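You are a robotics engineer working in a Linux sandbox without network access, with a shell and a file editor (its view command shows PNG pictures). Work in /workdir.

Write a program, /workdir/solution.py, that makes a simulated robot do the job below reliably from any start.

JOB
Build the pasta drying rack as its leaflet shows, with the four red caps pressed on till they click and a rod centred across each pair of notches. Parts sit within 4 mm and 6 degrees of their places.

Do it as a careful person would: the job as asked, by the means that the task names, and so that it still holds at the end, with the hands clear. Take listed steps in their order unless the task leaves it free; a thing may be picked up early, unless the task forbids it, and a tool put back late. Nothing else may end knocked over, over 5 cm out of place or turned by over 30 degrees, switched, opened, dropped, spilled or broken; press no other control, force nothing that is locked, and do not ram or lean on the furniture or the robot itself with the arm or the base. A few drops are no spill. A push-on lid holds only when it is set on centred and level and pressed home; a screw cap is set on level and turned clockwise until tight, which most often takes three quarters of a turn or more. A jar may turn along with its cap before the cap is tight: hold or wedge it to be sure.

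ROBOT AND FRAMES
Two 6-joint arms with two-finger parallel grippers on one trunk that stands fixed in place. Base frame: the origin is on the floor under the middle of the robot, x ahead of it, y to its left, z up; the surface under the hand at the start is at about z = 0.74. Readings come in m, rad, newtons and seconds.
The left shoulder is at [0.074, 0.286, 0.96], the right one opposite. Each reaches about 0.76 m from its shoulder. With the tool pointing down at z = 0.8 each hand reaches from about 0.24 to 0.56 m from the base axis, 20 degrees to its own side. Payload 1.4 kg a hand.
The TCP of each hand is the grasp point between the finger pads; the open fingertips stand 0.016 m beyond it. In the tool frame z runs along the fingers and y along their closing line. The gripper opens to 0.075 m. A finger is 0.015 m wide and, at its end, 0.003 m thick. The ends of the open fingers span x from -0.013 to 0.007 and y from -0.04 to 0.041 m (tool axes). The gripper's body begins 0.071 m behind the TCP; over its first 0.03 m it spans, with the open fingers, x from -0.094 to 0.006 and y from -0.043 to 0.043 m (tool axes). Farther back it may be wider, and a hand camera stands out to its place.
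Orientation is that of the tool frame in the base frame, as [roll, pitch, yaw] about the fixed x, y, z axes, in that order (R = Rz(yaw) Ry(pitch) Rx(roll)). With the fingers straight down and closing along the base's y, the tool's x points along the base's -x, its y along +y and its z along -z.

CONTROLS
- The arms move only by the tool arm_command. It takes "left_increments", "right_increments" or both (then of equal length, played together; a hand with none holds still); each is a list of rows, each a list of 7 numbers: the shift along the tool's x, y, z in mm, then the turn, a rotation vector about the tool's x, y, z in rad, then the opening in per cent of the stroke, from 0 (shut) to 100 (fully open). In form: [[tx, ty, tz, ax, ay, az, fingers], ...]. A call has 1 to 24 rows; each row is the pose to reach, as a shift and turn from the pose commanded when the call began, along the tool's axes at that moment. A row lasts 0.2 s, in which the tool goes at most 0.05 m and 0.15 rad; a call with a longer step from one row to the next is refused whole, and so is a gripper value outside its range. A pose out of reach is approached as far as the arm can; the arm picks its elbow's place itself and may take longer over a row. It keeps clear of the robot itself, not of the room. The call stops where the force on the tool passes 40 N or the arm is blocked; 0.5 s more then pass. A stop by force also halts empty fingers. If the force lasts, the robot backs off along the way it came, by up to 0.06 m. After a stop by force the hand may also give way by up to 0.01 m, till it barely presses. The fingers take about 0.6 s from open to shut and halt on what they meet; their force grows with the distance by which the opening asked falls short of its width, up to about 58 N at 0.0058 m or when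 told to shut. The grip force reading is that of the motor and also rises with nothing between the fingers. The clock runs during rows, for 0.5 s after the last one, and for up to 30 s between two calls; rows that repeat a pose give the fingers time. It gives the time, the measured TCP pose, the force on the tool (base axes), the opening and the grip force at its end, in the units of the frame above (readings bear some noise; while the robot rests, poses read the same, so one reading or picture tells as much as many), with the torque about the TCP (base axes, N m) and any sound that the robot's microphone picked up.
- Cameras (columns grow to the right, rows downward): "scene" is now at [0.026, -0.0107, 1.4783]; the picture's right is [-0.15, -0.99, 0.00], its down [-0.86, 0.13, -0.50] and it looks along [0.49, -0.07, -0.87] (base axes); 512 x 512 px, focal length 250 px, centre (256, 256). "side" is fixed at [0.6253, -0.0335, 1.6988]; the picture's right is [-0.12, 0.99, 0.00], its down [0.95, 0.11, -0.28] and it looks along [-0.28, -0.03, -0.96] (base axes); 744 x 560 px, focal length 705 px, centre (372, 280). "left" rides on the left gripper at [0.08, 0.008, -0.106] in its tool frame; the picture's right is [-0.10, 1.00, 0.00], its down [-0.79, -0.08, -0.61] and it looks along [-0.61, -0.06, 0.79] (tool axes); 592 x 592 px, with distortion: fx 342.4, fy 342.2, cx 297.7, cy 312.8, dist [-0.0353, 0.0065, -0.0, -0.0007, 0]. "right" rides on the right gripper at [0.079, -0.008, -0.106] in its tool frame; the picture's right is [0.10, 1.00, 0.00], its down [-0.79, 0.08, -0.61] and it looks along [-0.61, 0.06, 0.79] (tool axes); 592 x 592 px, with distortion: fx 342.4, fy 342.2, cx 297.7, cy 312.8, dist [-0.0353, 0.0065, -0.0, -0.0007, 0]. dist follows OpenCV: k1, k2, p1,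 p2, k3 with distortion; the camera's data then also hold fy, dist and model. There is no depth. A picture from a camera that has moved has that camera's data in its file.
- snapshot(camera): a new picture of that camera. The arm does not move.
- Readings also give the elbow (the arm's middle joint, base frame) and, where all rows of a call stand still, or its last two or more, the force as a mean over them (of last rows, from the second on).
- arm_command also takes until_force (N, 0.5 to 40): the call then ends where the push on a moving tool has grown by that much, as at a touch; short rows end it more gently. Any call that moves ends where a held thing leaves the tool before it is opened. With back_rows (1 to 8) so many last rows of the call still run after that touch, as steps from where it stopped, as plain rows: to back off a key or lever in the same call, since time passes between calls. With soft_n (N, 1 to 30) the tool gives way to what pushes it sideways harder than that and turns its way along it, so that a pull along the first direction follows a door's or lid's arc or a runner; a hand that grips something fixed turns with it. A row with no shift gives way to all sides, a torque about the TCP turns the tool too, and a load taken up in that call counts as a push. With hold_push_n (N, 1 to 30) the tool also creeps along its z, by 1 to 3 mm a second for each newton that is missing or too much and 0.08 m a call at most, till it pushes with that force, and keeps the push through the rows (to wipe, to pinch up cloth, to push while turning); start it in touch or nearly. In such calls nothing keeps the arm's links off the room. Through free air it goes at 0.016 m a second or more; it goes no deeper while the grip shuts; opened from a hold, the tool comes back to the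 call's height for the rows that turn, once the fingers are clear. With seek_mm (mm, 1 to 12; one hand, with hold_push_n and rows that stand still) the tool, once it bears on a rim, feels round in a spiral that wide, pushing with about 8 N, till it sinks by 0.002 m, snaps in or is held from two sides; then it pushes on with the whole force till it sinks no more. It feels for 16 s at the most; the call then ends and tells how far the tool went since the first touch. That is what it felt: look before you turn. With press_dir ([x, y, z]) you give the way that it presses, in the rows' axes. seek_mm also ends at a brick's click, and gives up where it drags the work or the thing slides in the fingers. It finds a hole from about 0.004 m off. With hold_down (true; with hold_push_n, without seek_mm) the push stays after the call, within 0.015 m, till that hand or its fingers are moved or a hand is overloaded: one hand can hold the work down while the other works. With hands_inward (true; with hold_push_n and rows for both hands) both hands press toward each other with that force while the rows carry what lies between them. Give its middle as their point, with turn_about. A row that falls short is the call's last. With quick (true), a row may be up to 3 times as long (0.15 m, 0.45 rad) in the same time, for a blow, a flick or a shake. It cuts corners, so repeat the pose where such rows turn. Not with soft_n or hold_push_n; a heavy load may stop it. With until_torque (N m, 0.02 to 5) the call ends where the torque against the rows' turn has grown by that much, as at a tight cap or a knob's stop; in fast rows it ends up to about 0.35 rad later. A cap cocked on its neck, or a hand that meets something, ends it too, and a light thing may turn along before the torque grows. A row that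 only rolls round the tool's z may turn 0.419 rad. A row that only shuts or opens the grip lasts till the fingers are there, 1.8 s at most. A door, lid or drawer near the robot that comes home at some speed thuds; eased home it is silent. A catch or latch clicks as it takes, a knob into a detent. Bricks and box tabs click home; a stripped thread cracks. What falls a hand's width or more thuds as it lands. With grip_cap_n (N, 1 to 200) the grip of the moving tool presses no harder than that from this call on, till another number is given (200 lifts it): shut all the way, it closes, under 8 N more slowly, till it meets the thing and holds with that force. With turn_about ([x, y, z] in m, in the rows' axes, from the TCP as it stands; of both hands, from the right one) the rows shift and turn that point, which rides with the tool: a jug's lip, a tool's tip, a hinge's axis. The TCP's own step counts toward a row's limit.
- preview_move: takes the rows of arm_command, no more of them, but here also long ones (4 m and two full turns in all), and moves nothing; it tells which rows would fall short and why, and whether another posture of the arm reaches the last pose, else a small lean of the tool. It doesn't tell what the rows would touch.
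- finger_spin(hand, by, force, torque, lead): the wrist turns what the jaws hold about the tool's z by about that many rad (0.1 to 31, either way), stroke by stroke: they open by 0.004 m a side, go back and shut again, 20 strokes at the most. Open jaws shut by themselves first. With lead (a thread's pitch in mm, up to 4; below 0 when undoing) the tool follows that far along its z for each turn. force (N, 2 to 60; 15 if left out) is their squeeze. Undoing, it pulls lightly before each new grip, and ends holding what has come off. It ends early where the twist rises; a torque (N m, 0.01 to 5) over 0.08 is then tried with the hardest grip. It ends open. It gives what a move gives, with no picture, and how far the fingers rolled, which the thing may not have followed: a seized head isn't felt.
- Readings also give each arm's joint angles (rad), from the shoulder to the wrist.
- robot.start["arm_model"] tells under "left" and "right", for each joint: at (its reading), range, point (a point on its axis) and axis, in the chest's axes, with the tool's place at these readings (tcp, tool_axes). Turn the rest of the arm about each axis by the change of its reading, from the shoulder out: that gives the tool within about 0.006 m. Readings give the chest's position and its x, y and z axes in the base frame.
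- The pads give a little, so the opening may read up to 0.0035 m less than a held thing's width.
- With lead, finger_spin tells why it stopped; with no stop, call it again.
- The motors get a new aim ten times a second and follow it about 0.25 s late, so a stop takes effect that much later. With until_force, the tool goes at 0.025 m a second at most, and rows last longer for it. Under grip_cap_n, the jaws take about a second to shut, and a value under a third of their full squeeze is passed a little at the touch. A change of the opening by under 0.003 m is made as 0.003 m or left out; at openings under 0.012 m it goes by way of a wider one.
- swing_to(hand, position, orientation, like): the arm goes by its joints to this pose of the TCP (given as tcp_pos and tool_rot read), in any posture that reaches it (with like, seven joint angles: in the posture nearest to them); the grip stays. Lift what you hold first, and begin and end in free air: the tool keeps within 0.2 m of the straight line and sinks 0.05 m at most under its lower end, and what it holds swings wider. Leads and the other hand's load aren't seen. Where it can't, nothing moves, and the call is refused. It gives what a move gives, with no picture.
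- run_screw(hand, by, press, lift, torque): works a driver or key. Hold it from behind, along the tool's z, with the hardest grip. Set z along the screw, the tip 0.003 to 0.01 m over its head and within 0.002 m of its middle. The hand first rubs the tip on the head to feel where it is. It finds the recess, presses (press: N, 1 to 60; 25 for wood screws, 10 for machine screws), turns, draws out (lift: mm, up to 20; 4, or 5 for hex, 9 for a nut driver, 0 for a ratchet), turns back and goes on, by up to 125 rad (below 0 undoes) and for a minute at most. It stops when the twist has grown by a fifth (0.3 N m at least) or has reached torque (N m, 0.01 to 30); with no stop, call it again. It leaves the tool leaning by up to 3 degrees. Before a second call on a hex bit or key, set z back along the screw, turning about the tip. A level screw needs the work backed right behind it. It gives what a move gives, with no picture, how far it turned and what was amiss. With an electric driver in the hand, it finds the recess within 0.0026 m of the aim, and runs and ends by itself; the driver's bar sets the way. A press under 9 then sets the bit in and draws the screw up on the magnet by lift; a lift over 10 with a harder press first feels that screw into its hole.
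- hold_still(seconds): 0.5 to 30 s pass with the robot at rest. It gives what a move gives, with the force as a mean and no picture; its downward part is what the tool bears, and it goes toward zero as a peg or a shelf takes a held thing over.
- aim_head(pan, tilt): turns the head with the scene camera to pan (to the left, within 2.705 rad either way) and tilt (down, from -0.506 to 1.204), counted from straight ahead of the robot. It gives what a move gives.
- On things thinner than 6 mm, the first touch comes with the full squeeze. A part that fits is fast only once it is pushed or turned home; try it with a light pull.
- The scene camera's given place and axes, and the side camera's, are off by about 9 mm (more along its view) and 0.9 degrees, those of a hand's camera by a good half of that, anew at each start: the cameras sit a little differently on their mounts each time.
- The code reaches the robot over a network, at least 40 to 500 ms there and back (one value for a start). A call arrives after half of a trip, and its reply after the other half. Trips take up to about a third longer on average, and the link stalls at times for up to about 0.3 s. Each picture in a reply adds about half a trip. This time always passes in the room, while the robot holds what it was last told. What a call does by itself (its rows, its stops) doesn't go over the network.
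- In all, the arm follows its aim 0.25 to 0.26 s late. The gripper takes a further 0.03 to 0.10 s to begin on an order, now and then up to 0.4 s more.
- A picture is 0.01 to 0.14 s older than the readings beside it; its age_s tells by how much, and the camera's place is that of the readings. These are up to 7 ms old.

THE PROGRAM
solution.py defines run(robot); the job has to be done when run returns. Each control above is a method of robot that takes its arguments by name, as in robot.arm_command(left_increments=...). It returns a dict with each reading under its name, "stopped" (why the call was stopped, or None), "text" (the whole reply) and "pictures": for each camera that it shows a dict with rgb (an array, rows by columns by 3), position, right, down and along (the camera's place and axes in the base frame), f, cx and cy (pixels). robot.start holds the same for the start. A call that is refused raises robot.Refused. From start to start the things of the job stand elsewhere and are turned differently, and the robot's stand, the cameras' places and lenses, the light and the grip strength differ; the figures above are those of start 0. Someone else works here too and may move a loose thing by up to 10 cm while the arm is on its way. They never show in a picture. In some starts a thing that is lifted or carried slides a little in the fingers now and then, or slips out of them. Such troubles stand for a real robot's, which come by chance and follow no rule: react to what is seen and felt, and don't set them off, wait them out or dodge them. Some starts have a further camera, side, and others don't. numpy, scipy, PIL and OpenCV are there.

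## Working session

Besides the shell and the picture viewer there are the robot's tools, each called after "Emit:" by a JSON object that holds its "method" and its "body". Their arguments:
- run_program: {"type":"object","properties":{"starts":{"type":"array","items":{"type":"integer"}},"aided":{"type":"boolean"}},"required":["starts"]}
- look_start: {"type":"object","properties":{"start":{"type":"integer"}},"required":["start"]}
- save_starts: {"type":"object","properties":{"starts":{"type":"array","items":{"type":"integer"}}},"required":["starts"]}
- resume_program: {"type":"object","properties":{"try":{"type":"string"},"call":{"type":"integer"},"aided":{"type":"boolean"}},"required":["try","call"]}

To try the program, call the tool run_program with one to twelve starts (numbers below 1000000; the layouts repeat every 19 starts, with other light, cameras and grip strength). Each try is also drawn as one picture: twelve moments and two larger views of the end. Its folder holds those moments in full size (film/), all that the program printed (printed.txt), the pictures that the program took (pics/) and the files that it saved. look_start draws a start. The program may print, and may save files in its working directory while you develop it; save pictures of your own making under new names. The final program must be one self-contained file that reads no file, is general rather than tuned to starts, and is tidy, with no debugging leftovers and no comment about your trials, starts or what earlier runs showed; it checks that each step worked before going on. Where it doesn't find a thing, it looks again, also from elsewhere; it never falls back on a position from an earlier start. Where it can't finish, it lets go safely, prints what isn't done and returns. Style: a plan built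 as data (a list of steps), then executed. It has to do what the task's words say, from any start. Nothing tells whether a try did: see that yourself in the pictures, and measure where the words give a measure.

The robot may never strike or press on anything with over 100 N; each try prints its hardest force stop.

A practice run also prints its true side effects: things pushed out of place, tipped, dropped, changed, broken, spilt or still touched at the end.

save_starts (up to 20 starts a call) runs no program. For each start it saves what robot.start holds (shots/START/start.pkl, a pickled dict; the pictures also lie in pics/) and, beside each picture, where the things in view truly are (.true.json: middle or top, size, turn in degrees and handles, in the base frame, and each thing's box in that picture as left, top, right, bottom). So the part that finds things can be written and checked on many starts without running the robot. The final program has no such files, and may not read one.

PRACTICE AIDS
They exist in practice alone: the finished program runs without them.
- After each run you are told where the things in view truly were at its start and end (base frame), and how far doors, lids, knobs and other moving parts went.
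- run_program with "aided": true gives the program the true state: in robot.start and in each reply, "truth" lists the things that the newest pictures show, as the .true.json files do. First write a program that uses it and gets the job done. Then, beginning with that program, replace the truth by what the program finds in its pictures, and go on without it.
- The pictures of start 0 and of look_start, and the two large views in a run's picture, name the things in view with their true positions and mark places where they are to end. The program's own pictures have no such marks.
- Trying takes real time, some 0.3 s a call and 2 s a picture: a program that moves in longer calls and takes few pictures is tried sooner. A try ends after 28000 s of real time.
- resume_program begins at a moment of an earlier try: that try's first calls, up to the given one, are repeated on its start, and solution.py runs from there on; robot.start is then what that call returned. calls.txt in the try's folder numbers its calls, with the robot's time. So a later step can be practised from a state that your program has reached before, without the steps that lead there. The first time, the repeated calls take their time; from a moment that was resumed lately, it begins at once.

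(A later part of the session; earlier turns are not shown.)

```bash
cd /workdir; cat src/e_world.py
```

```text
# ---------------------------------------------------------------- the parts and where they are

class Trouble(Exception):
    """A step did not work out."""


class Part(Frame):
    """A part of the rack. Its seat is the place in the rack that it has been put in, if any, and its origin the pose
    that it was last picked up from."""

    def __init__(self, belief, kind, local, sigma):
        super().__init__(belief, None, local, sigma)
        self.kind, self.shape, self.seat, self.origin, self.fallen = kind, kind.shape, None, local, False


# How a kind of part lies about: its pose at x = y = yaw = 0, how far that may be off, and its footprint from above
# (the heights to look at, half its length along x and y, and the width of the free border round it), and how much of
# its outline must show for it to be believed.
Kind = namedtuple('Kind', 'name count shape rest sigma heights half border agreement')
BASES = Kind('base', 1, BASE, shift(z=TABLE_Z + BASE_HEIGHT), [0.006, 0.006, 2e-4, 0.001, 0.001, 0.04],
             [TABLE_Z + BASE_HEIGHT], (0.07, 0.128), 0.02, 0.55)
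POSTS = Kind('post', 4, POST, shift(z=TABLE_Z + 0.006 + TENON), [0.004, 0.004, 0.001, 0.015, 0.015, 1e-4],
             TABLE_Z + np.linspace(0.05, 0.16, 5), (0.007, 0.007), 0.014, 0.5)
RODS = Kind('rod', 6, ROD, shift(z=TABLE_Z + 0.018) @ turn(1, np.pi / 2), [5e-4, 0.003, 0.006, 0.025, 0.002, 1e-4],
            [TABLE_Z + 0.018], (0.095, 0.005), 0.012, 0.55)
RAILS = Kind('rail', 2, RAIL, shift(z=TABLE_Z), [0.004, 0.006, 2e-4, 0.001, 0.002, 0.025],
             [TABLE_Z + 0.008], (0.009, 0.122), 0.024, 0.6)
CAPS = Kind('cap', 4, CAP, shift(z=TABLE_Z), [0.004, 0.004, 2e-4, 0.002, 0.002, 1e-4],
            [TABLE_Z + 0.009], (0.008, 0.008), 0.016, 0.86)

# After a fall, a part has another footprint, lies tipped by one of some angles, and may have landed on the table, on
# other parts, on the base or on the rails. An upturned cap rests on the rim of its dome.
QUARTER, UPTURNED = np.pi / 2, 2.34
LANDINGS = {'post': ((0.085, 0.008), [POST.resting(angle) for angle in (QUARTER, -QUARTER)]),
            'rod': (RODS.half, [ROD.resting(QUARTER)]),
            'rail': (RAILS.half, [RAIL.resting(k * QUARTER) for k in range(4)]),
            'cap': (CAPS.half, [CAP.resting(0.0)] + [turn(2, k * QUARTER / 2) @ CAP.resting(angle)
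                                                     for angle in (QUARTER, UPTURNED) for k in range(8)])}
LEVELS = TABLE_Z + np.array([0.0, 0.014, BASE_HEIGHT, BASE_HEIGHT + POST_BODY + RAIL_HEIGHT])

CELL = 0.002
GRID = np.stack(np.meshgrid(np.arange(0.1, 0.8, CELL), np.arange(-0.56, 0.56, CELL), indexing='ij'), -1)


def footprint(half, border, yaw):
    """A filter that answers with 1 to a patch of this size with nothing like it in the border round it."""
    reach = int((np.hypot(*half) + border) / CELL) + 1
    spots = np.stack(np.meshgrid(*[np.arange(-reach, reach + 1) * CELL] * 2, indexing='ij'), -1)
    outside = (np.abs(spots @ turn(2, yaw)[:2, :2]) - half).max(-1)
    inner, outer = outside < 0, (outside > border / 3) & (outside < border)
    return (inner / inner.sum() - outer / outer.sum()).astype(np.float32)


def patches(layers, half, border):
    """The poses of patches of a size, the clearest first, in maps of the table that are given by their levels."""
    best, best_yaw, best_level = np.full((3,) + GRID.shape[:2], -1.0)
    for yaw in np.radians(np.arange(-88, 91, 2)) if half[0] != half[1] else [0.0]:
        for level, layer in layers.items():
            score = cv2.filter2D(layer, -1, footprint(half, border, yaw), borderType=cv2.BORDER_CONSTANT)
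            better = score > best
            best[better], best_yaw[better], best_level[better] = score[better], yaw, level
    found = []
    while best.max() > 0.3 and len(found) < 10:
        cell = np.unravel_index(best.argmax(), best.shape)
        found.append(shift(*GRID[cell], best_level[cell]) @ turn(2, best_yaw[cell]))
        offsets = np.abs((GRID - GRID[cell]) @ turn(2, best_yaw[cell])[:2, :2])
        best[(offsets < np.multiply(half, 1.5) + 0.01).all(-1)] = -1
    return found


def cells(view, z):
    """The table's cells at a height, in a camera's axes."""
    return carry(inverse(view.pose), np.dstack([GRID, np.full(GRID.shape[:2], z)]))


class World:
    """The parts found so far, the other things to keep clear of, and the ways to keep track of them."""

    def __init__(self):
        self.belief, self.parts, self.seated, self.arms = Belief(), [], {}, {}
        self.furniture, self.headroom, self.lost, self.searches = [], [], [], 0
        self.worktop, self.ours = None, True
        self.fixtures = [(shape, np.eye(4)) for shape in (TABLE, TRUNK, NECK)]
        self.fixtures += [(PEDESTAL, arm_root(hand)) for hand in SIDE]

    def all(self, kind):
        return [part for part in self.parts if part.kind is kind]

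    @property
    def base(self):
        return self.seated['base']

    def lose(self, part):
        """Takes a part off the list till it is found again. What stands on the base goes with it."""
        if part is not self.base:
            part.hand_over(None, np.zeros(6))
        gone = self.seated.values() if part is self.base else [part]
        self.parts = [other for other in self.parts if other not in gone]
        self.lost.append(part)

    def pieces(self, without=()):
        return [(part.shape, part.pose) for part in self.parts if part not in without] + self.furniture + self.fixtures

    def surroundings(self, view, without=()):
        """All that may hide something in a view, in the camera's axes."""
        pieces = self.pieces(without)
        for arm in self.arms.values():
            stance, opening = (view.stance, view.opening) if arm.hand == view.stance.hand else (arm.stance, arm.opening)
            own = arm_pieces(arm.hand, stance.true_joints(stance.q), opening, stance.pose)
            pieces += [piece for piece in own if piece[0] is not CAMERA or stance is not view.stance]
        to_camera = inverse(view.pose)
        return [(shape, to_camera @ pose) for shape, pose in pieces]

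    def try_fit(self, view, part):
        """Fits a part in a view. Also gives how the unknowns follow the fit."""
        (camera, camera_slope), (pose, slope) = view.linearised(), part.linearised()
        slope = adjoint(inverse(pose)) @ (slope - camera_slope)
        cross = self.belief.cov @ slope.T
        spread = np.linalg.cholesky(slope @ cross + covariance(np.repeat([1e-4, 1e-3], 3)))
        fit = view.fit(part.shape, inverse(camera) @ pose, spread, self.surroundings(view, [part]))
        return fit, np.linalg.solve(spread, cross.T).T

    def take_in(self, views, parts):
        """Updates the estimate from how some parts show in some views, the clearest first. Gives the fits, by part."""
        sights, fits = list(itertools.product(views, parts)), {}
        if len(sights) > 1:
            first = {sight: self.try_fit(*sight)[0] for sight in sights}
            sights = sorted(filter(first.get, sights), key=lambda sight: -first[sight].matched * first[sight].share ** 4)
        for view, part in sights:
            fit, gain = self.try_fit(view, part)
            if fit:
                fits[part] = fit if fit.step @ fit.step < 40 else fit._replace(matched=0, share=0.0)
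                if fits[part].share > 0.5:
                    self.belief.mean += gain @ fit.step
                    self.belief.cov -= gain @ (np.eye(6) - np.linalg.inv(fit.information)) @ gain.T
        return fits

    def track(self, view, parts, *doubts):
        """Follows some parts in a view. Each doubt is a function that lets them have shifted; it is taken up where
        that explains the view better. Tells for each part that is in sight whether it is there."""
        before, best = self.belief.save(), None
        for doubt in (None, *doubts):
            self.belief.restore(before)
            if doubt:
                doubt()
            fits = self.take_in([view], parts)
            matched = sum(fit.matched for fit in fits.values())
            share = matched / max(sum(len(fit.outline.points) for fit in fits.values()), 1)
            note('   track', doubt is not None, round(share, 2), [(p.kind.name, f.matched, round(f.share, 2)) for p, f in fits.items()]) if VERBOSE else 0  #dev
            if not best or share > best[0] + 0.03 and matched > best[1] + 7:
                best = share, matched, fits, self.belief.save()
            if share > 0.88 and (doubt or len(fits) > 1):
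                break
        self.belief.restore(best[3])
        return {part: fit.share > 0.5 for part, fit in best[2].items()}

    # ------------------------------------------------------------ finding the parts

    def take_fingertips(self, view):
        """Corrects a camera's place on its hand by where the fingertips show."""
        seen = view.fingertips()

        def misfit():
            relative = inverse(view.mount.local)
            pixels, motions = view.pixel_motions(relative, FINGER_TIPS)
            slope = np.zeros((4, len(self.belief.mean)))
            slope[:, view.mount.index] = -motions.reshape(4, 6) @ adjoint(view.mount.local)
            return (pixels - seen).ravel() / 0.6, slope / 0.6
        self.belief.observe(misfit)

    @staticmethod
    def base_holes(view):
        """The pixels of the base's four holes in the order of CORNERS, and the base's pose, or None."""
        pixels, camera = view.holes(), view.pose
        rays = view.rays(pixels) @ camera[:3, :3].T
        spots = (camera[:3, 3] + rays * ((BASES.rest[2, 3] - camera[2, 3]) / rays[:, 2:]))[:, :2] @ [1, 1j]
        model, options = np.array(CORNERS) @ [1, 1j], []
        for first, second in itertools.permutations(range(len(spots)), 2):
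            scale = (spots[first] - spots[second]) / (model[0] - model[1])
            order = np.abs(spots[first] + scale * (model - model[0])[:, None] - spots).argmin(1)
            four = spots[order]
            scale = np.vdot(model, four) / np.vdot(model, model)
            error = np.abs(four.mean() + scale * model - four).max()
            if error < 0.018 and 0.7 < abs(scale) < 1.4 and scale.real > 0:
                mix = np.random.default_rng(0).dirichlet(np.ones(4), 100)
                if sample(view.maps[BROWN], (mix @ pixels[order])[None]).mean() > 0.65:
                    pose = shift(four.mean().real, four.mean().imag) @ turn(2, np.angle(scale)) @ BASES.rest
                    options.append((error, pixels[order], pose))
        return min(options, key=lambda option: option[0])[1:] if options else None

    def calibrate(self, sightings):
        """Finds the base and the arms' errors together, from views with the pixels of the base's holes. Gives for
        each view how many pixels it is off then."""
        points, trust = np.c_[CORNERS, np.zeros(4)], iter([1e3, 1e3, 20, 5, 2, 1, 1, 1e9])

        def misfit():
            errors, slopes, (pose, slope) = [], [], self.base.linearised()
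            for view, seen in sightings:
                camera, camera_slope = view.linearised()
                pixels, motions = view.pixel_motions(inverse(camera) @ pose, points)
                errors.append((pixels - seen).ravel())
                slopes.append(motions.reshape(8, 6) @ adjoint(inverse(pose)) @ (slope - camera_slope))
            errors = np.concatenate(errors)
            noise = 0.25 * np.hypot(1, errors / next(trust))
            return errors / noise, np.vstack(slopes) / noise[:, None]
        self.belief.observe(misfit, 7)
        return 0.25 * np.abs(misfit()[0]).reshape(-1, 8).max(1)

    def find_leaflet(self, views):
        """The leaflet's pose, by the long edge that its white foot makes on the table behind the base."""
        lights = (sample(view.maps[BRIGHT], view.pixels(cells(view, TABLE_Z))) for view in views)
        edge = sum(np.clip(np.roll(light, -2, 0) - np.roll(light, 2, 0), -0.3, 0.3) for light in lights)
        feet = patches({TABLE_Z: edge * (GRID[..., 0] > self.base.pose[0, 3] + 0.1)}, (0.003, 0.215), 0.015)
        if not feet:
            raise Trouble('the leaflet is not seen')
        return feet[0]

    def add_furniture(self, views):
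        """Notes the block that the posts stand in, the rods' cradle and the leaflet. Left of the cradle lies another
        kit, whose parts are not to be taken for the rack's."""
        feet = np.array([post.pose[:3, 3] for post in self.all(POSTS)])
        row = np.linalg.svd(feet - feet.mean(0))[2][0]
        block = box((-0.108, 0.108), (-0.022, 0.022), (TABLE_Z - POSTS.rest[2, 3], 0), 1.0)
        rods = np.median([rod.pose for rod in self.all(RODS)], 0)
        self.furniture = [(Shape(OTHER, [block]), shift(*feet.mean(0)) @ turn(2, heading(row))),
                          (CRADLE, shift(*rods[:2, 3], TABLE_Z) @ turn(2, heading(rods[:, 2]))),
                          (LEAFLET, self.find_leaflet(views))]
        self.ours = (GRID - rods[:2, 3]) @ rods[:2, 1] < 0.1

    def from_above(self, views, colour, heights):
        """For each cell of the table, how much of a colour the views show there that no known thing accounts for."""
        total, weight = np.zeros((2,) + GRID.shape[:2], np.float32)
        for view in views:
            coarse = np.stack(np.meshgrid(*[np.arange(2, n, 5) for n in view.size]), -1)
            scene = Scene(self.surroundings(view))
            first, depth = scene.hit(view.rays(coarse.reshape(-1, 2)))
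            depth = np.where(scene.colours[first] == colour, 0, np.minimum(depth, 9)).astype(np.float32)
            depth = cv2.erode(depth.reshape(coarse.shape[:2]), np.ones((2, 2)))
            for z in heights:
                seen = cells(view, z)
                pixels, distance = view.pixels(seen), np.linalg.norm(seen, axis=-1)
                free = sample(depth, (pixels - 2) / 5, cv2.INTER_NEAREST) > distance - 0.02
                share = free * view.inside(pixels) / distance ** 2
                total += share * sample(view.maps[colour], pixels)
                weight += share
        return self.ours * total / (weight + 0.5 * len(heights))

    def candidates(self, views, kind):
        """Poses at which the views show something like an unknown part of this kind, the best first."""
        layers = {0.0: self.from_above(views, kind.shape.colour, kind.heights)}
        return [spot @ kind.rest for spot in patches(layers, kind.half, kind.border)]

    def landings(self, views, kind):
        """Poses in which such a part may have come to lie where the views show its colour."""
        (half, ways), height = LANDINGS[kind.name], min(kind.shape.corners[:, 0].max(), 0.01)
        layers = {level: self.from_above(views, kind.shape.colour, [level + height]) for level in LEVELS}
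        return [spot @ way for spot in patches(layers, half, kind.border)[:3] for way in ways]

    def align(self, views, part, sigma):
        """Shifts a newly found part to where all the views together best show it."""
        sights, spread = [], np.diag(sigma)
        for view in views:
            relative = inverse(view.pose) @ part.pose
            outline = view.outline(part.shape, relative, self.surroundings(view, [part]))
            sights += [(view, relative, outline)] if len(outline.points) else []
        if sights:
            part.anchor = part.pose @ twist(spread @ rough_step(sights, spread))

    def agreement(self, views, part, unseen=0.0):
        """The share of a part's outline that the views bear out. It tends to unseen where little of it is in sight."""
        fits = [fit for fit, _ in (self.try_fit(view, part) for view in views) if fit]
        points = sum(len(fit.outline.points) for fit in fits)
        return (sum(fit.matched for fit in fits) + unseen * max(40 - points, 0)) / max(points, 40)

    def discover(self, views, kind):
        """Adds the parts of a kind that the views show and that are not known yet. They are fitted together, as they
        hide each other, and afresh in each round, so that a wrong guess leaves no trace in the estimate."""
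        wanted, known, good, wrong = kind.count - len(self.all(kind)), list(self.parts), [], []
        before = self.belief.save()
        for last in [False] * 8 + [True] if wanted else ():
            taken = wrong + 2 * [part.pose[:3, 3] for part in self.all(kind)]
            guesses = [pose for pose in ([] if last else self.candidates(views, kind))
                       if sum(np.linalg.norm(pose[:3, 3] - spot) < 0.01 for spot in taken) < 2]
            poses = ([part.pose for part in good] + guesses)[:wanted]
            self.belief.restore(before)
            new = [Part(self.belief, kind, pose, np.multiply(kind.sigma, 0.5)) for pose in poses]
            self.parts = known + new
            note(' raw', *[mm(part.pose[:2, 3]) for part in new]) if VERBOSE else 0  #dev
            for part in new[len(good):] * 2:
                self.align(views, part, kind.sigma)
            note(' aligned', *[mm(part.pose[:2, 3]) for part in new]) if VERBOSE else 0  #dev
            self.take_in(views, new)
            shares = [self.agreement(views, part) for part in new]
            note(kind.name, *[(mm(part.pose[:2, 3]), round(float(share), 2)) for part, share in zip(new, shares)])  #dev
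            settled, good = len(good) == len(new), [part for part, share in zip(new, shares) if share > kind.agreement]
            wrong += [pose[:3, 3] for pose, part in zip(poses, new) if part not in good]
            self.parts = known + good
            if settled or len(good) == wanted:
                return

    def take_stock(self, views):
        """Takes in what new views show of the known parts, and gives up the loose ones that they show to be gone."""
        self.take_in(views, self.parts)
        for part in [part for part in self.parts if not part.parent and part is not self.base]:
            if self.agreement(views, part, 1.0) < 0.3:
                note('  gone', part.kind.name, mm(part.pose[:3, 3]), self.agreement(views, part, 1.0))  #dev
                self.lose(part)

    def guesses(self, views, part):
        """Where a lost part may be, how far off each guess may be, and whether it means a fall. A rail on the base
        does not stand out by its colour."""
        kind, any_way = part.kind, np.repeat([0.003, 0.003 / np.abs(part.shape.corners).max() + 0.02], 3)
        guesses = [(part.pose, kind.sigma if kind is BASES else any_way, False)]
        guesses += [(pose, kind.sigma, False) for pose in self.candidates(views, kind)[:3]]
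        if kind is RAILS:
            guesses += [(self.base.pose @ shift(x), kind.sigma, False) for x in np.linspace(-0.056, 0.056, 9)]
        if kind is not BASES:
            guesses += [(pose, any_way, True) for pose in self.landings(views, kind)]
        return guesses

    def find_again(self, views, part, needed):
        """Tries out the guesses for a lost part. Tells whether the views bear out the needed share of its outline."""
        kind, known, before, options = part.kind, self.parts, self.belief.save(), []
        guesses = self.guesses(views, part)
        taken = Scene([(twin.shape, twin.pose) for twin in self.all(kind)] + self.fixtures)
        self.parts = known + (list(self.seated.values()) if kind is BASES else [part])
        for pose, sigma, fallen in guesses:
            self.belief.restore(before)
            part.put(None, pose, np.multiply(sigma, 0.5))
            for _ in range(2):
                self.align(views, part, sigma)
            self.take_in(views, [part])
            share = self.agreement(views, part) * (taken.gap(carry(part.pose, [part.shape.middle])) > 0.002)
            options.append((share - 0.03 * fallen, fallen, part.anchor, self.belief.save()))
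            note('  guess', mm(untwist(pose)), mm(untwist(part.pose)), options[-1][0])  #dev
            if share > 0.92 and not fallen and not part.fallen:
                break
        share, fallen, anchor, saved = max(options, key=lambda option: option[0])
        self.belief.restore(saved if share > needed else before)
        if share > needed:
            part.anchor, part.fallen = anchor, part.fallen or fallen
            self.lost.remove(part)
        else:
            self.parts = known
            part.put(None, *guesses[0][:2])
        return share > needed
```

```bash
cd /workdir; cat src/f_arm.py src/g_grasp.py
```

```text
# ---------------------------------------------------------------- moving an arm

STIFFNESS = np.array([80.0, 80.0, 80.0, 10.0, 10.0, 10.0])
FRICTION_LAGS = np.array([[-0.004, -0.011, -0.013, -0.012, -0.008, -0.007], [0.004, 0.011, 0.009, 0.012, 0.008, 0.007]])
JOINTS = np.arange(6)
JOINT_LEVERS = np.array([0.45, 0.45, 0.35, 0.3, 0.25, 0.12])
TRAVEL_GAP, SNAG_RADIUS, FREE_LEAD = 0.022, 0.015, 0.028


def joint_distance(a, b):
    return np.linalg.norm((a - b) * JOINT_LEVERS, axis=-1)


class Arm:
    """An arm with its camera. Its aim is the joint vector last commanded, which the soft joints trail. Its snags are
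    joint vectors at which it has met something, to be kept away from for the rest of a step."""

    def __init__(self, robot, world, hand):
        self.robot, self.world, self.hand = robot, world, hand
        self.aim = self.read_joints(robot.start)
        self.stance = Stance(world.belief, hand, self.aim)
        self.to_camera = inverse(links(hand, self.aim)[-1]) @ camera_pose(robot.start['pictures'][hand])
        self.mount = Frame(world.belief, None, self.to_camera, [0.004, 0.004, 0.008, 0.008, 0.008, 0.008])
        self.lags, self.snags = FRICTION_LAGS.copy(), []
        self.opening = self.grip = STROKE
        self.load = self.cast = None
        self.clicked = self.resting = False

    @property
    def q(self):
        return self.stance.q

    @property
    def pose(self):
        return self.stance.pose

    @property
    def emptied(self):
        """Whether the load has slipped out of the fingers."""
        return self.load is not None and self.opening < ROD_RADIUS

    def linearised(self):
        return self.stance.linearised()

    def read_joints(self, reply):
        """The joint angles that agree best with both their own readings and the tool's."""
        q = np.delete(reply[f'{self.hand}_joint angles'], 2)
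        frames, weights = links(self.hand, q), np.repeat([4.0, 1.3], 3)
        to_tool = inverse(frames[-1])
        miss = untwist(to_tool @ from_reading(reply[f'{self.hand}_tcp_pos'], reply[f'{self.hand}_tool_rot'])) * weights
        slope = adjoint(to_tool) @ joint_motions(self.hand, frames) * weights[:, None]
        return q + np.linalg.solve(slope.T @ slope + np.eye(6), slope.T @ miss)

    def take_reading(self, reply):
        self.stance.move_to(self.read_joints(reply))
        self.opening, self.resting = reply[f'{self.hand}_opening'], False
        self.clicked |= 'snap' in reply['text'] or 'click' in reply['text']

    def picture(self, keep=False):
        """A new view. One to keep has a stance of its own, so that it stays true when the arm moves on."""
        picture = self.robot.snapshot(camera=self.hand)['pictures'][self.hand]
        self.cast = self.cast or colour_cast(picture['rgb'])
        stance = Stance(self.world.belief, self.hand, self.q, self.stance.errors) if keep else self.stance
        return View(picture, self.cast, stance, self.mount, self.opening)

    def find_camera(self, views):
        """Corrects the camera's place on the hand by the open fingers, which alone stay dark in all the views."""
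        picture = dict(views[0].picture, rgb=np.max([view.rgb for view in views], 0))
        self.world.take_fingertips(View(picture, self.cast, self.stance, self.mount, self.opening))

    # ------------------------------------------------------------ commands

    def swing(self, q):
        """Goes to joint angles whatever was commanded before."""
        pose = links(self.hand, q)[-1]
        self.take_reading(self.robot.swing_to(hand=self.hand, position=pose[:3, 3].tolist(),
                                              orientation=[float(a) for a in to_angles(pose)]))
        self.aim = q

    def command(self, aims):
        """Plays joint aims, a row each, with more rows between those too far apart for one."""
        rows, last = [], self.aim
        for aim in aims:
            aim = np.clip(aim, *(JOINT_RANGE + [0.01, -0.01]).T)
            aim[2] = max(aim[2], 0.4)
            step = untwist(inverse(links(self.hand, last)[-1]) @ links(self.hand, aim)[-1])
            count = int(max(np.linalg.norm(step[:3]) / 0.04, np.linalg.norm(step[3:]) / 0.12)) + 1
            rows += list(np.linspace(last, aim, count + 1)[1:])
            last = aim
        for first in range(0, len(rows), 24):
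            batch, start = rows[first:first + 24], inverse(links(self.hand, self.aim)[-1])
            steps = [untwist(start @ links(self.hand, q)[-1]) * np.repeat([1000, 1], 3) for q in batch]
            reply = self.robot.arm_command(**{f'{self.hand}_increments': [
                step.tolist() + [100 * self.grip / STROKE] for step in steps]})
            self.take_reading(reply)
            self.aim = batch[-1]
            if reply['stopped'] or 'out of reach' in reply['text']:
                note(reply['text'].splitlines()[-2:], reply['text'].splitlines()[0])  #dev
                self.swing(self.q)
                self.snags += [] if self.emptied else [self.q]
                raise Trouble(f'the {self.hand} arm was stopped: {reply["stopped"] or "out of reach"}')

    def check_free(self):
        """Makes sure that the tool trails its aim by no more than it does in free air."""
        if np.linalg.norm((links(self.hand, self.aim)[-1] - links(self.hand, self.q)[-1])[:3, 3]) > FREE_LEAD:
            self.relax()
            self.snags.append(self.q)
            raise Trouble(f'something is in the way of the {self.hand} hand')

    def set_grip(self, width):
        self.grip = min(width, STROKE)
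        self.command([self.aim] * 3)

    def follow(self, path, pace):
        """Moves through joint vectors, pace metres a row, leading each joint by what friction holds it back."""
        aims, last, lead = [], self.q, self.aim - self.q
        for q in path:
            lead = np.where(np.abs(q - last) > 0.003, self.lags[(q > last).astype(int), JOINTS], lead)
            aims += list(np.linspace(last, q, int(joint_distance(q, last) / pace) + 2) + lead)
            last = q
        self.command(aims)

    def steer(self, pose, points, free=True):
        """Takes a short step to a pose, for the sake of some points that ride with the tool. A joint that starts from
        rest within its friction moves less exactly than one that goes on, so as few of them as will do are moved."""
        q, frames = self.q, links(self.hand, self.q)
        effect = [point_motions(self.hand, q, point) * [[1], [1], [0.4]] for point in carry(frames[-1], points)]
        effect = np.vstack([np.vstack(effect) / np.sqrt(len(effect)), 0.06 * joint_motions(self.hand, frames)[3:],
                            0.02 * np.eye(6)])
        wanted, lag = effect @ (self.readings_for(pose) - q), self.aim - q
        back, ahead = self.lags.mean(0) + 0.8 * (self.lags - self.lags.mean(0))
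        options = []
        for moved in itertools.product((0, 1), repeat=6):
            step = np.linalg.lstsq(effect * moved, wanted, rcond=None)[0] * moved
            lead = np.where(step > 0, np.maximum(lag, ahead), np.where(step < 0, np.minimum(lag, back), lag))
            doubt = (0.0003 * np.array(moved) + np.minimum(0.15 * np.abs(lead - lag), 0.0012)) * effect
            options.append((np.sum((effect @ step - wanted) ** 2) + np.sum(doubt ** 2), step, lead))
        _, step, lead = min(options, key=lambda option: option[0])
        self.command(np.linspace(q, q + step, int(np.linalg.norm(wanted) / 0.002) + 2)[1:] + lead)
        note('   steer', mm(step), 'lead', mm(lead), 'got', mm(self.q - q)) if VERBOSE else 0  #dev
        if free:
            slid = np.nonzero((self.q - q) * np.sign(step) > 0.002)[0]
            way = (step[slid] > 0).astype(int)
            self.lags[way, slid] += 0.5 * np.clip((self.aim - self.q)[slid] - self.lags[way, slid], -0.006, 0.006)

    def readings_for(self, pose):
        q = self.stance.readings_for(pose)
        if joint_room(q) < -0.02:
            raise Trouble(f'the {self.hand} arm does not reach there')
        return q

    def line_to(self, pose):
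        """Joint vectors along the straight way to a pose."""
        start = self.pose
        step = untwist(inverse(start) @ pose)
        count = int(np.linalg.norm(step[:3]) / 0.02) + 1
        return [self.readings_for(start @ twist(step * k / count)) for k in range(1, count + 1)]

    def glide(self, pose, pace=0.012):
        self.follow(self.line_to(pose), pace)

    def rise(self, height):
        """Goes straight up, as far as the arm reaches."""
        way = [self.stance.readings_for(shift(z=z) @ self.pose) for z in np.linspace(0, height, 6)[1:]]
        self.follow(list(itertools.takewhile(lambda q: joint_room(q) > -0.02, way)), 0.012)

    def yield_to(self, force, point):
        """How far the aim must lie beyond the joints for the tool to press down on a point with this force."""
        read = carry(links(self.hand, self.q)[-1] @ inverse(self.pose), point)
        down = links(self.hand, self.q)[-1][:3, :3] @ self.pose[:3, :3].T @ -UP
        return point_motions(self.hand, self.q, read).T @ down * force / STIFFNESS

    def relax(self):
        """Takes all push off, without moving."""
        self.command(np.linspace(self.aim, self.q, int(joint_distance(self.aim, self.q) / 0.015) + 3)[1:])

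    # ------------------------------------------------------------ keeping clear

    def obstacles(self):
        pieces = self.world.pieces([self.load]) + self.world.headroom
        for other in self.world.arms.values():
            if other is not self and other.resting:
                pieces += arm_pieces(other.hand, other.q, other.opening)
        return Scene(pieces)

    def gaps(self, scene, q, opening, extra):
        """How clear of a scene the fingers are at these readings, with extra points in the tool's axes, and how clear
        the rest of the arm is. The robot keeps off its trunk by its readings, so it also counts where they put it."""
        tool, true = self.stance.pose_at(q), self.stance.true_joints(q)
        pieces = arm_pieces(self.hand, true, opening, tool)
        skins = [carry(tool, extra)] + [carry(pose, shape.skin) for shape, pose in pieces]
        own = [(UPPER_LINK, links(self.hand, true)[1]), (TRUNK, tool @ inverse(links(self.hand, q)[-1]))]
        gap = min([0.03] + [0.2 * (joint_distance(q, snag) - SNAG_RADIUS) for snag in self.snags])
        gap = scene.gap(np.vstack(skins[3:]), Scene(own).gap(np.vstack(skins[:-2]), gap))
        return np.array([scene.gap(np.vstack(skins[:3])), Scene(pieces[2:]).gap(scene.slender, gap)])

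    def gap(self, *arguments):
        return self.gaps(*arguments).min()

    def find_path(self, goal):
        """Joint vectors that lead clear of everything to the goal, from a road map that is checked as it is needed."""
        scene, load = self.obstacles(), carry(self.load.local, self.load.shape.skin) if self.load else np.zeros((0, 3))
        opening, random = max(self.opening, self.grip), np.random.default_rng(0)
        ends = np.array([self.q, goal])
        end_gaps = np.array([self.gap(scene, q, opening, load) for q in ends])

        def clear(q, margin):
            needed = min(margin, *(end_gaps - 0.002 + 0.12 * joint_distance(q, ends)))
            return self.gap(scene, q, opening, load) > needed

        def passable(a, b, margin):
            between = np.linspace(a, b, int(joint_distance(a, b) / 0.015) + 3)[1:-1]
            return all(clear(q, margin) for q in random.permutation(between))

        def stations():
            for end, rise in itertools.product(ends, np.arange(0.04, 0.25, 0.04)):
                yield self.stance.readings_for(shift(z=rise) @ self.stance.pose_at(end))
            for _ in range(2000):
                share, wander = np.clip(random.uniform(-0.3, 1.3), 0, 1), random.uniform(0.1, 1)
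                pose = links(self.hand, ends[0] + share * (ends[1] - ends[0]))[-1]
                pose = shift(*wander * random.normal(0, 0.08, 2), random.uniform(-0.02, 0.2)) @ pose
                yield joints_for(self.hand, pose @ twist(np.r_[0, 0, 0, wander * random.normal(0, 0.2, 3)]))

        for count, margin in ((0, TRAVEL_GAP), (50, TRAVEL_GAP), (100, TRAVEL_GAP * 0.7), (150, TRAVEL_GAP * 0.45)):
            free = (q for q in stations() if joint_room(q) > 0.04 and clear(q, margin))
            nodes, checked = np.array([*ends, *itertools.islice(free, count)]), set()
            costs = joint_distance(nodes[:, None], nodes) ** 1.3 + 0.03
            for _ in range(6 * count + 1):
                before, route = dijkstra(costs, indices=1, return_predecessors=True)[1], [0]
                while before[route[-1]] >= 0:
                    route.append(before[route[-1]])
                if len(route) == 1:
                    break
                for a, b in zip(route, route[1:]):
                    if (a, b) not in checked and not passable(nodes[a], nodes[b], margin):
                        costs[a, b] = costs[b, a] = 0
                        break
                    checked.add((a, b))
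                else:
                    return list(nodes[route[1:]])
        raise Trouble(f'the {self.hand} arm finds no clear way')

    def travel(self, goal):
        """Goes to joint readings through free air, once the other arm is out of the way."""
        for other in self.world.arms.values():
            if other is not self:
                other.rest()
        self.go(goal)

    def go(self, goal):
        for q in self.find_path(goal):
            self.follow([q], 0.025 if self.load else 0.04)
            self.check_free()

    def draw_up(self):
        """Lets the empty fingers go of whatever they may touch, and lifts them as far as there is room."""
        if self.grip < self.opening + 0.004:
            self.set_grip(self.opening + 0.01)
        scene, height, none = self.obstacles(), 0.0, np.zeros((0, 3))
        needed = min(self.gap(scene, self.q, self.opening, none) - 0.002, 0.003)
        while height < 0.08:
            q = self.stance.readings_for(shift(z=height + 0.01) @ self.pose)
            if joint_room(q) < 0 or self.gap(scene, q, self.opening, none) < needed:
                break
            height += 0.01
        self.rise(height)

    def rest(self):
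        if not self.resting:
            side = SIDE[self.hand]
            self.go(joints_for(self.hand, hand_pose((0.24, -0.44 * side, 1.04), -0.65 * side, 0.2)))
            self.resting = True


# ---------------------------------------------------------------- choosing a grasp

# How a kind of part is handled: the width between the fingers and the opening to come with; its grips (the tool's
# pose in the part's axes) and the turns about its z that leave it the same; how far above the grasp the hand waits,
# clear of all, and how far it aims from; how deep the part sinks into its seat, how far down it is brought, and the
# points that must meet the seat.
Handling = namedtuple('Handling', 'width opening grips spins wait aim depth floor keys')
TILTS = np.radians(np.arange(-28, 53, 4))
ALL_ROUND = np.radians(np.arange(0, 360, 10))


def fingers_down_to(height, tilt, x=0.0):
    """The tilted tool whose lowest fingertip corner is at a height, with the middle of the pads' ends over x."""
    pose = hand_pose((0, 0, 0), 0, tilt)
    return shift(x - carry(pose, [-0.003, 0, 0.008])[0], 0, height - carry(pose, FINGERS[1].skin)[:, 2].min()) @ pose


HANDLING = {
    'post': Handling(2 * POST_RADIUS, 0.036,
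                     [fingers_down_to(POST_BODY - drop, tilt) for tilt in TILTS for drop in (0.028, 0.036)],
                     ALL_ROUND, 0.075, 0.012, TENON, -0.002, [[0, 0, -TENON], [0, 0, 0.02]]),
    'rail': Handling(NOTCH_PITCH - NOTCH_WIDTH, 0.027, [fingers_down_to(NOTCH_FLOOR + 0.001, tilt) for tilt in TILTS],
                     [0.0], 0.045, 0.014, PIN, -0.002, [[0, -HOLE_Y, 0], [0, HOLE_Y, 0]]),
    'cap': Handling(2 * CAP_RADIUS, 0.04, [fingers_down_to(z, tilt) for tilt in TILTS for z in (0.005, 0.01)],
                    ALL_ROUND, 0.05, 0.012, PIN - RAIL_HEIGHT, 0.002, [[0, 0, 0], [0, 0, 0.01]]),
    'rod': Handling(2 * ROD_RADIUS, 0.022,
                    [turn(1, -np.pi / 2) @ fingers_down_to(-0.009, tilt, x) for tilt in TILTS for x in (-0.02, -0.079)],
                    ALL_ROUND, 0.045, 0.018, RAIL_HEIGHT - NOTCH_FLOOR, 0.002, [[0, 0, -HOLE_X], [0, 0, HOLE_X]]),
}


def flat_grips(heights, depths, angles):
    """Grips at some heights of a round part that lies tipped by an angle, the fingertips so deep beyond its axis."""
    return [shift(z=height) @ turn(1, -angle) @ fingers_down_to(-depth, tilt)
            for height, depth, angle, tilt in itertools.product(heights, depths, angles, TILTS)]


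# A part that has fallen is taken with the fingers less far apart, and by other grips if it lies flat.
FLAT_GRIPS = {'post': flat_grips((0.02, 0.06, 0.1), (0.0065, 0.003), (QUARTER, -QUARTER)),
              'rail': [fingers_down_to(NOTCH_FLOOR + 0.001, tilt + side * QUARTER, -side * 0.003)
                       for side in (-1, 1) for tilt in TILTS if side * tilt <= 0],
              'cap': flat_grips((0.011, 0.014), [0.0075], (QUARTER, -QUARTER, UPTURNED, -UPTURNED)),
              'rod': flat_grips((0.02, -0.02, -0.079), [0.004], [QUARTER])}
FALLEN = {name: handling._replace(opening=min(handling.opening, handling.width + 0.01), grips=FLAT_GRIPS[name])
          for name, handling in HANDLING.items()}
Choice = namedtuple('Choice', 'score arm part grip spin')
AWKWARD, OVER_SEAT = -1.7, 0.022


def handling_of(part):
    return (FALLEN if part.fallen else HANDLING)[part.kind.name]


def best_spin(arm, scene, pose, grip, handling, rise, extra=SIGHT_LINE):
    """The score and turn with which the hand best holds a part at a pose, sees it, and rises from there."""
    options, best = [], (-np.inf, 0.0)
    for spin in handling.spins:
        tool = pose @ turn(2, spin) @ grip
        if tool[2, 2] > 0.05 or joint_room(joints_for(arm.hand, tool)) < -0.1:
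            continue
        low, high = (arm.stance.readings_for(shift(z=z) @ tool) for z in (0, rise))
        room = min(joint_room(low), joint_room(high))
        if room > 0.03:
            strain = 1.5 * (1 + tool[2, 2]) + 0.8 * tool[2, 1] ** 2 + 0.5 * max(tool[2, 0], 0) + 0.04 * low[5] ** 2
            options.append((-np.exp(-room / 0.12) - strain, spin, low, high))
    for score, spin, low, high in sorted(options, key=lambda option: -option[0]):
        gaps, risk, way = np.ones(2), 0.0, list(np.linspace(high, low, int(rise / 0.03) + 2))
        while way and score - risk > best[0]:
            gaps = np.minimum(gaps, arm.gaps(scene, way.pop(), handling.opening, extra))
            risk = np.exp(-gaps / 0.004) @ [1, 2] if gaps.min() > 0 else np.inf
        if score - risk > best[0]:
            best = score - risk, spin
    return best


def holds(world, pieces, kind, pose, rise=None):
    """The scores and the turns of holding a part at a pose among pieces, for each arm and each grip."""
    handling, scene = HANDLING[kind.name], Scene(pieces)
    return np.moveaxis([[best_spin(arm, scene, pose, grip, handling, rise or handling.wait) for grip in handling.grips]
                        for arm in world.arms.values()], 2, 0)


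def choose_grasp(world, part, here, there):
    """The best arm and grip, given the holds where a part is and their scores where it is to go."""
    scores = here[0] + there
    arm, grip = np.unravel_index(scores.argmax(), scores.shape)
    return Choice(scores[arm, grip], list(world.arms.values())[arm], part, HANDLING[part.kind.name].grips[grip],
                  here[1][arm, grip])


def free_spots(world, pieces, kind):
    """At each of some distances before the base, the roomiest pose on the stretch of table where the parts lay."""
    scene, spots = Scene([piece for piece in pieces if piece[0] is not TABLE]), []
    for x in np.arange(-0.101, 0.24 - world.base.pose[0, 3], -0.6 * kind.border):
        options = [(0.009, None)]
        for y in sorted(np.arange(-0.26, 0.1, 0.01), key=lambda y: abs(y + 0.02)):
            pose = world.base.pose @ shift(x, y, -BASE_HEIGHT)
            skin = carry(pose, kind.shape.skin)
            if (skin[:, :2] @ world.worktop[:, :2].T + world.worktop[:, 2]).max() < 0.012:
                options.append((round(scene.gap(skin, 0.02 if kind is RAILS else 0.04), 3), pose))
        spots.append(max(options, key=lambda option: option[0])[1])
    return [spot for spot in spots if spot is not None]


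def choose_layover(world, part, spots, now, later, there):
    """A grasp that brings a part to one of the spots among the pieces now, such that a second grasp can take it on
    from among the later ones. Failing that, the spot is the one farthest from the trunk."""
    here, options = holds(world, now + [(part.shape, part.pose)], part.kind, part.pose), [(-np.inf, None, None)]
    for spot in spots:
        choice = choose_grasp(world, part, here, holds(world, now, part.kind, spot)[0])
        if choice.score > -np.inf:
            second = (there + holds(world, later + [(part.shape, spot)], part.kind, spot)[0]).max()
            options.append((choice.score + max(second, 12 * (spot[0, 3] - 1)), choice, spot))
    return max(options, key=lambda option: option[0])


def flat_holds(world, part, pose):
    """The ways to take a fallen part from a pose. A grip counts the less, the less of the pads lies on the part."""
    handling, scene = FALLEN[part.kind.name], Scene(world.pieces([part]) + [(part.shape, pose)])
    for arm, grip in itertools.product(world.arms.values(), handling.grips):
        score, spin = best_spin(arm, scene, pose, grip, handling, handling.wait)
        if score > -np.inf:
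            yield Choice(score - 150 * abs(carry(grip, [-0.003, 0, 0.008])[0]), arm, part, grip, spin)


def choose_flat_grasp(world, part, pose, goal):
    """The best arm and grip to take a fallen part from a pose to a goal in the rack."""
    handling, scene = FALLEN[part.kind.name], Scene(world.pieces([part]))
    best = Choice(-np.inf, None, part, None, 0.0)
    for choice in sorted(flat_holds(world, part, pose), key=lambda choice: -choice.score):
        if choice.score > best.score:
            score = choice.score + best_spin(choice.arm, scene, goal, choice.grip, handling, handling.depth + OVER_SEAT)[0]
            best = choice._replace(score=score) if score > best.score else best
    return best


def choose_turnover(world, part, goal):
    """A grasp of a fallen part and a pose to let it go in, from which it settles upright or better placed for its
    goal. Gives None where no such move is worth its while."""
    handling, scene, shape = FALLEN[part.kind.name], Scene(world.pieces([part])), part.shape
    stands, random, options = part.kind in (RAILS, CAPS), np.random.default_rng(world.searches), []

    def promise(pose):
        return max(choose_flat_grasp(world, part, pose, goal).score, -9) + 6 * stands * pose[2, 2]

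    leans = np.radians([22, 70, 90] if stands else [90])
    pairs = [(choice, lean) for choice in flat_holds(world, part, part.pose) for lean in np.r_[leans, -leans]
             if -0.46 < (turn(1, lean) @ choice.grip)[0, 2] < 0.73 and (turn(1, lean) @ choice.grip)[2, 2] < 0]
    spots = [world.base.pose @ shift(x, y, -BASE_HEIGHT) for x in np.arange(-0.101, 0.25 - world.base.pose[0, 3], -0.015)
             for y in np.arange(-0.2, 0.15, 0.04)] + [world.base.pose] * 10
    for number in random.permutation(len(pairs) * len(spots))[:600]:
        (choice, lean), spot = pairs[number % len(pairs)], spots[number // len(pairs)]
        held, settled = shape.resting(lean), shape.resting(np.round(lean / QUARTER) * QUARTER)
        skin = carry(inverse(choice.grip), shape.skin[carry(held, shape.skin)[:, 2] > 0.008])
        score, spin = best_spin(choice.arm, scene, spot, held @ choice.grip, handling, handling.wait, skin)
        options.append((choice.score + score, choice, spot @ turn(2, spin) @ held, spot @ turn(2, spin) @ settled))
    options = sorted((option for option in options if option[0] > -np.inf),
                     key=lambda option: -option[0] - 6 * stands * option[3][2, 2])
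    options = [(promise(part.pose), None, None)] + [
        (score + promise(settled), choice, held) for score, choice, held, settled in options[:6]]
    note('  turnover', len(pairs), [round(option[0], 1) for option in options])  #dev
    return max(options, key=lambda option: option[0])[1:]
```

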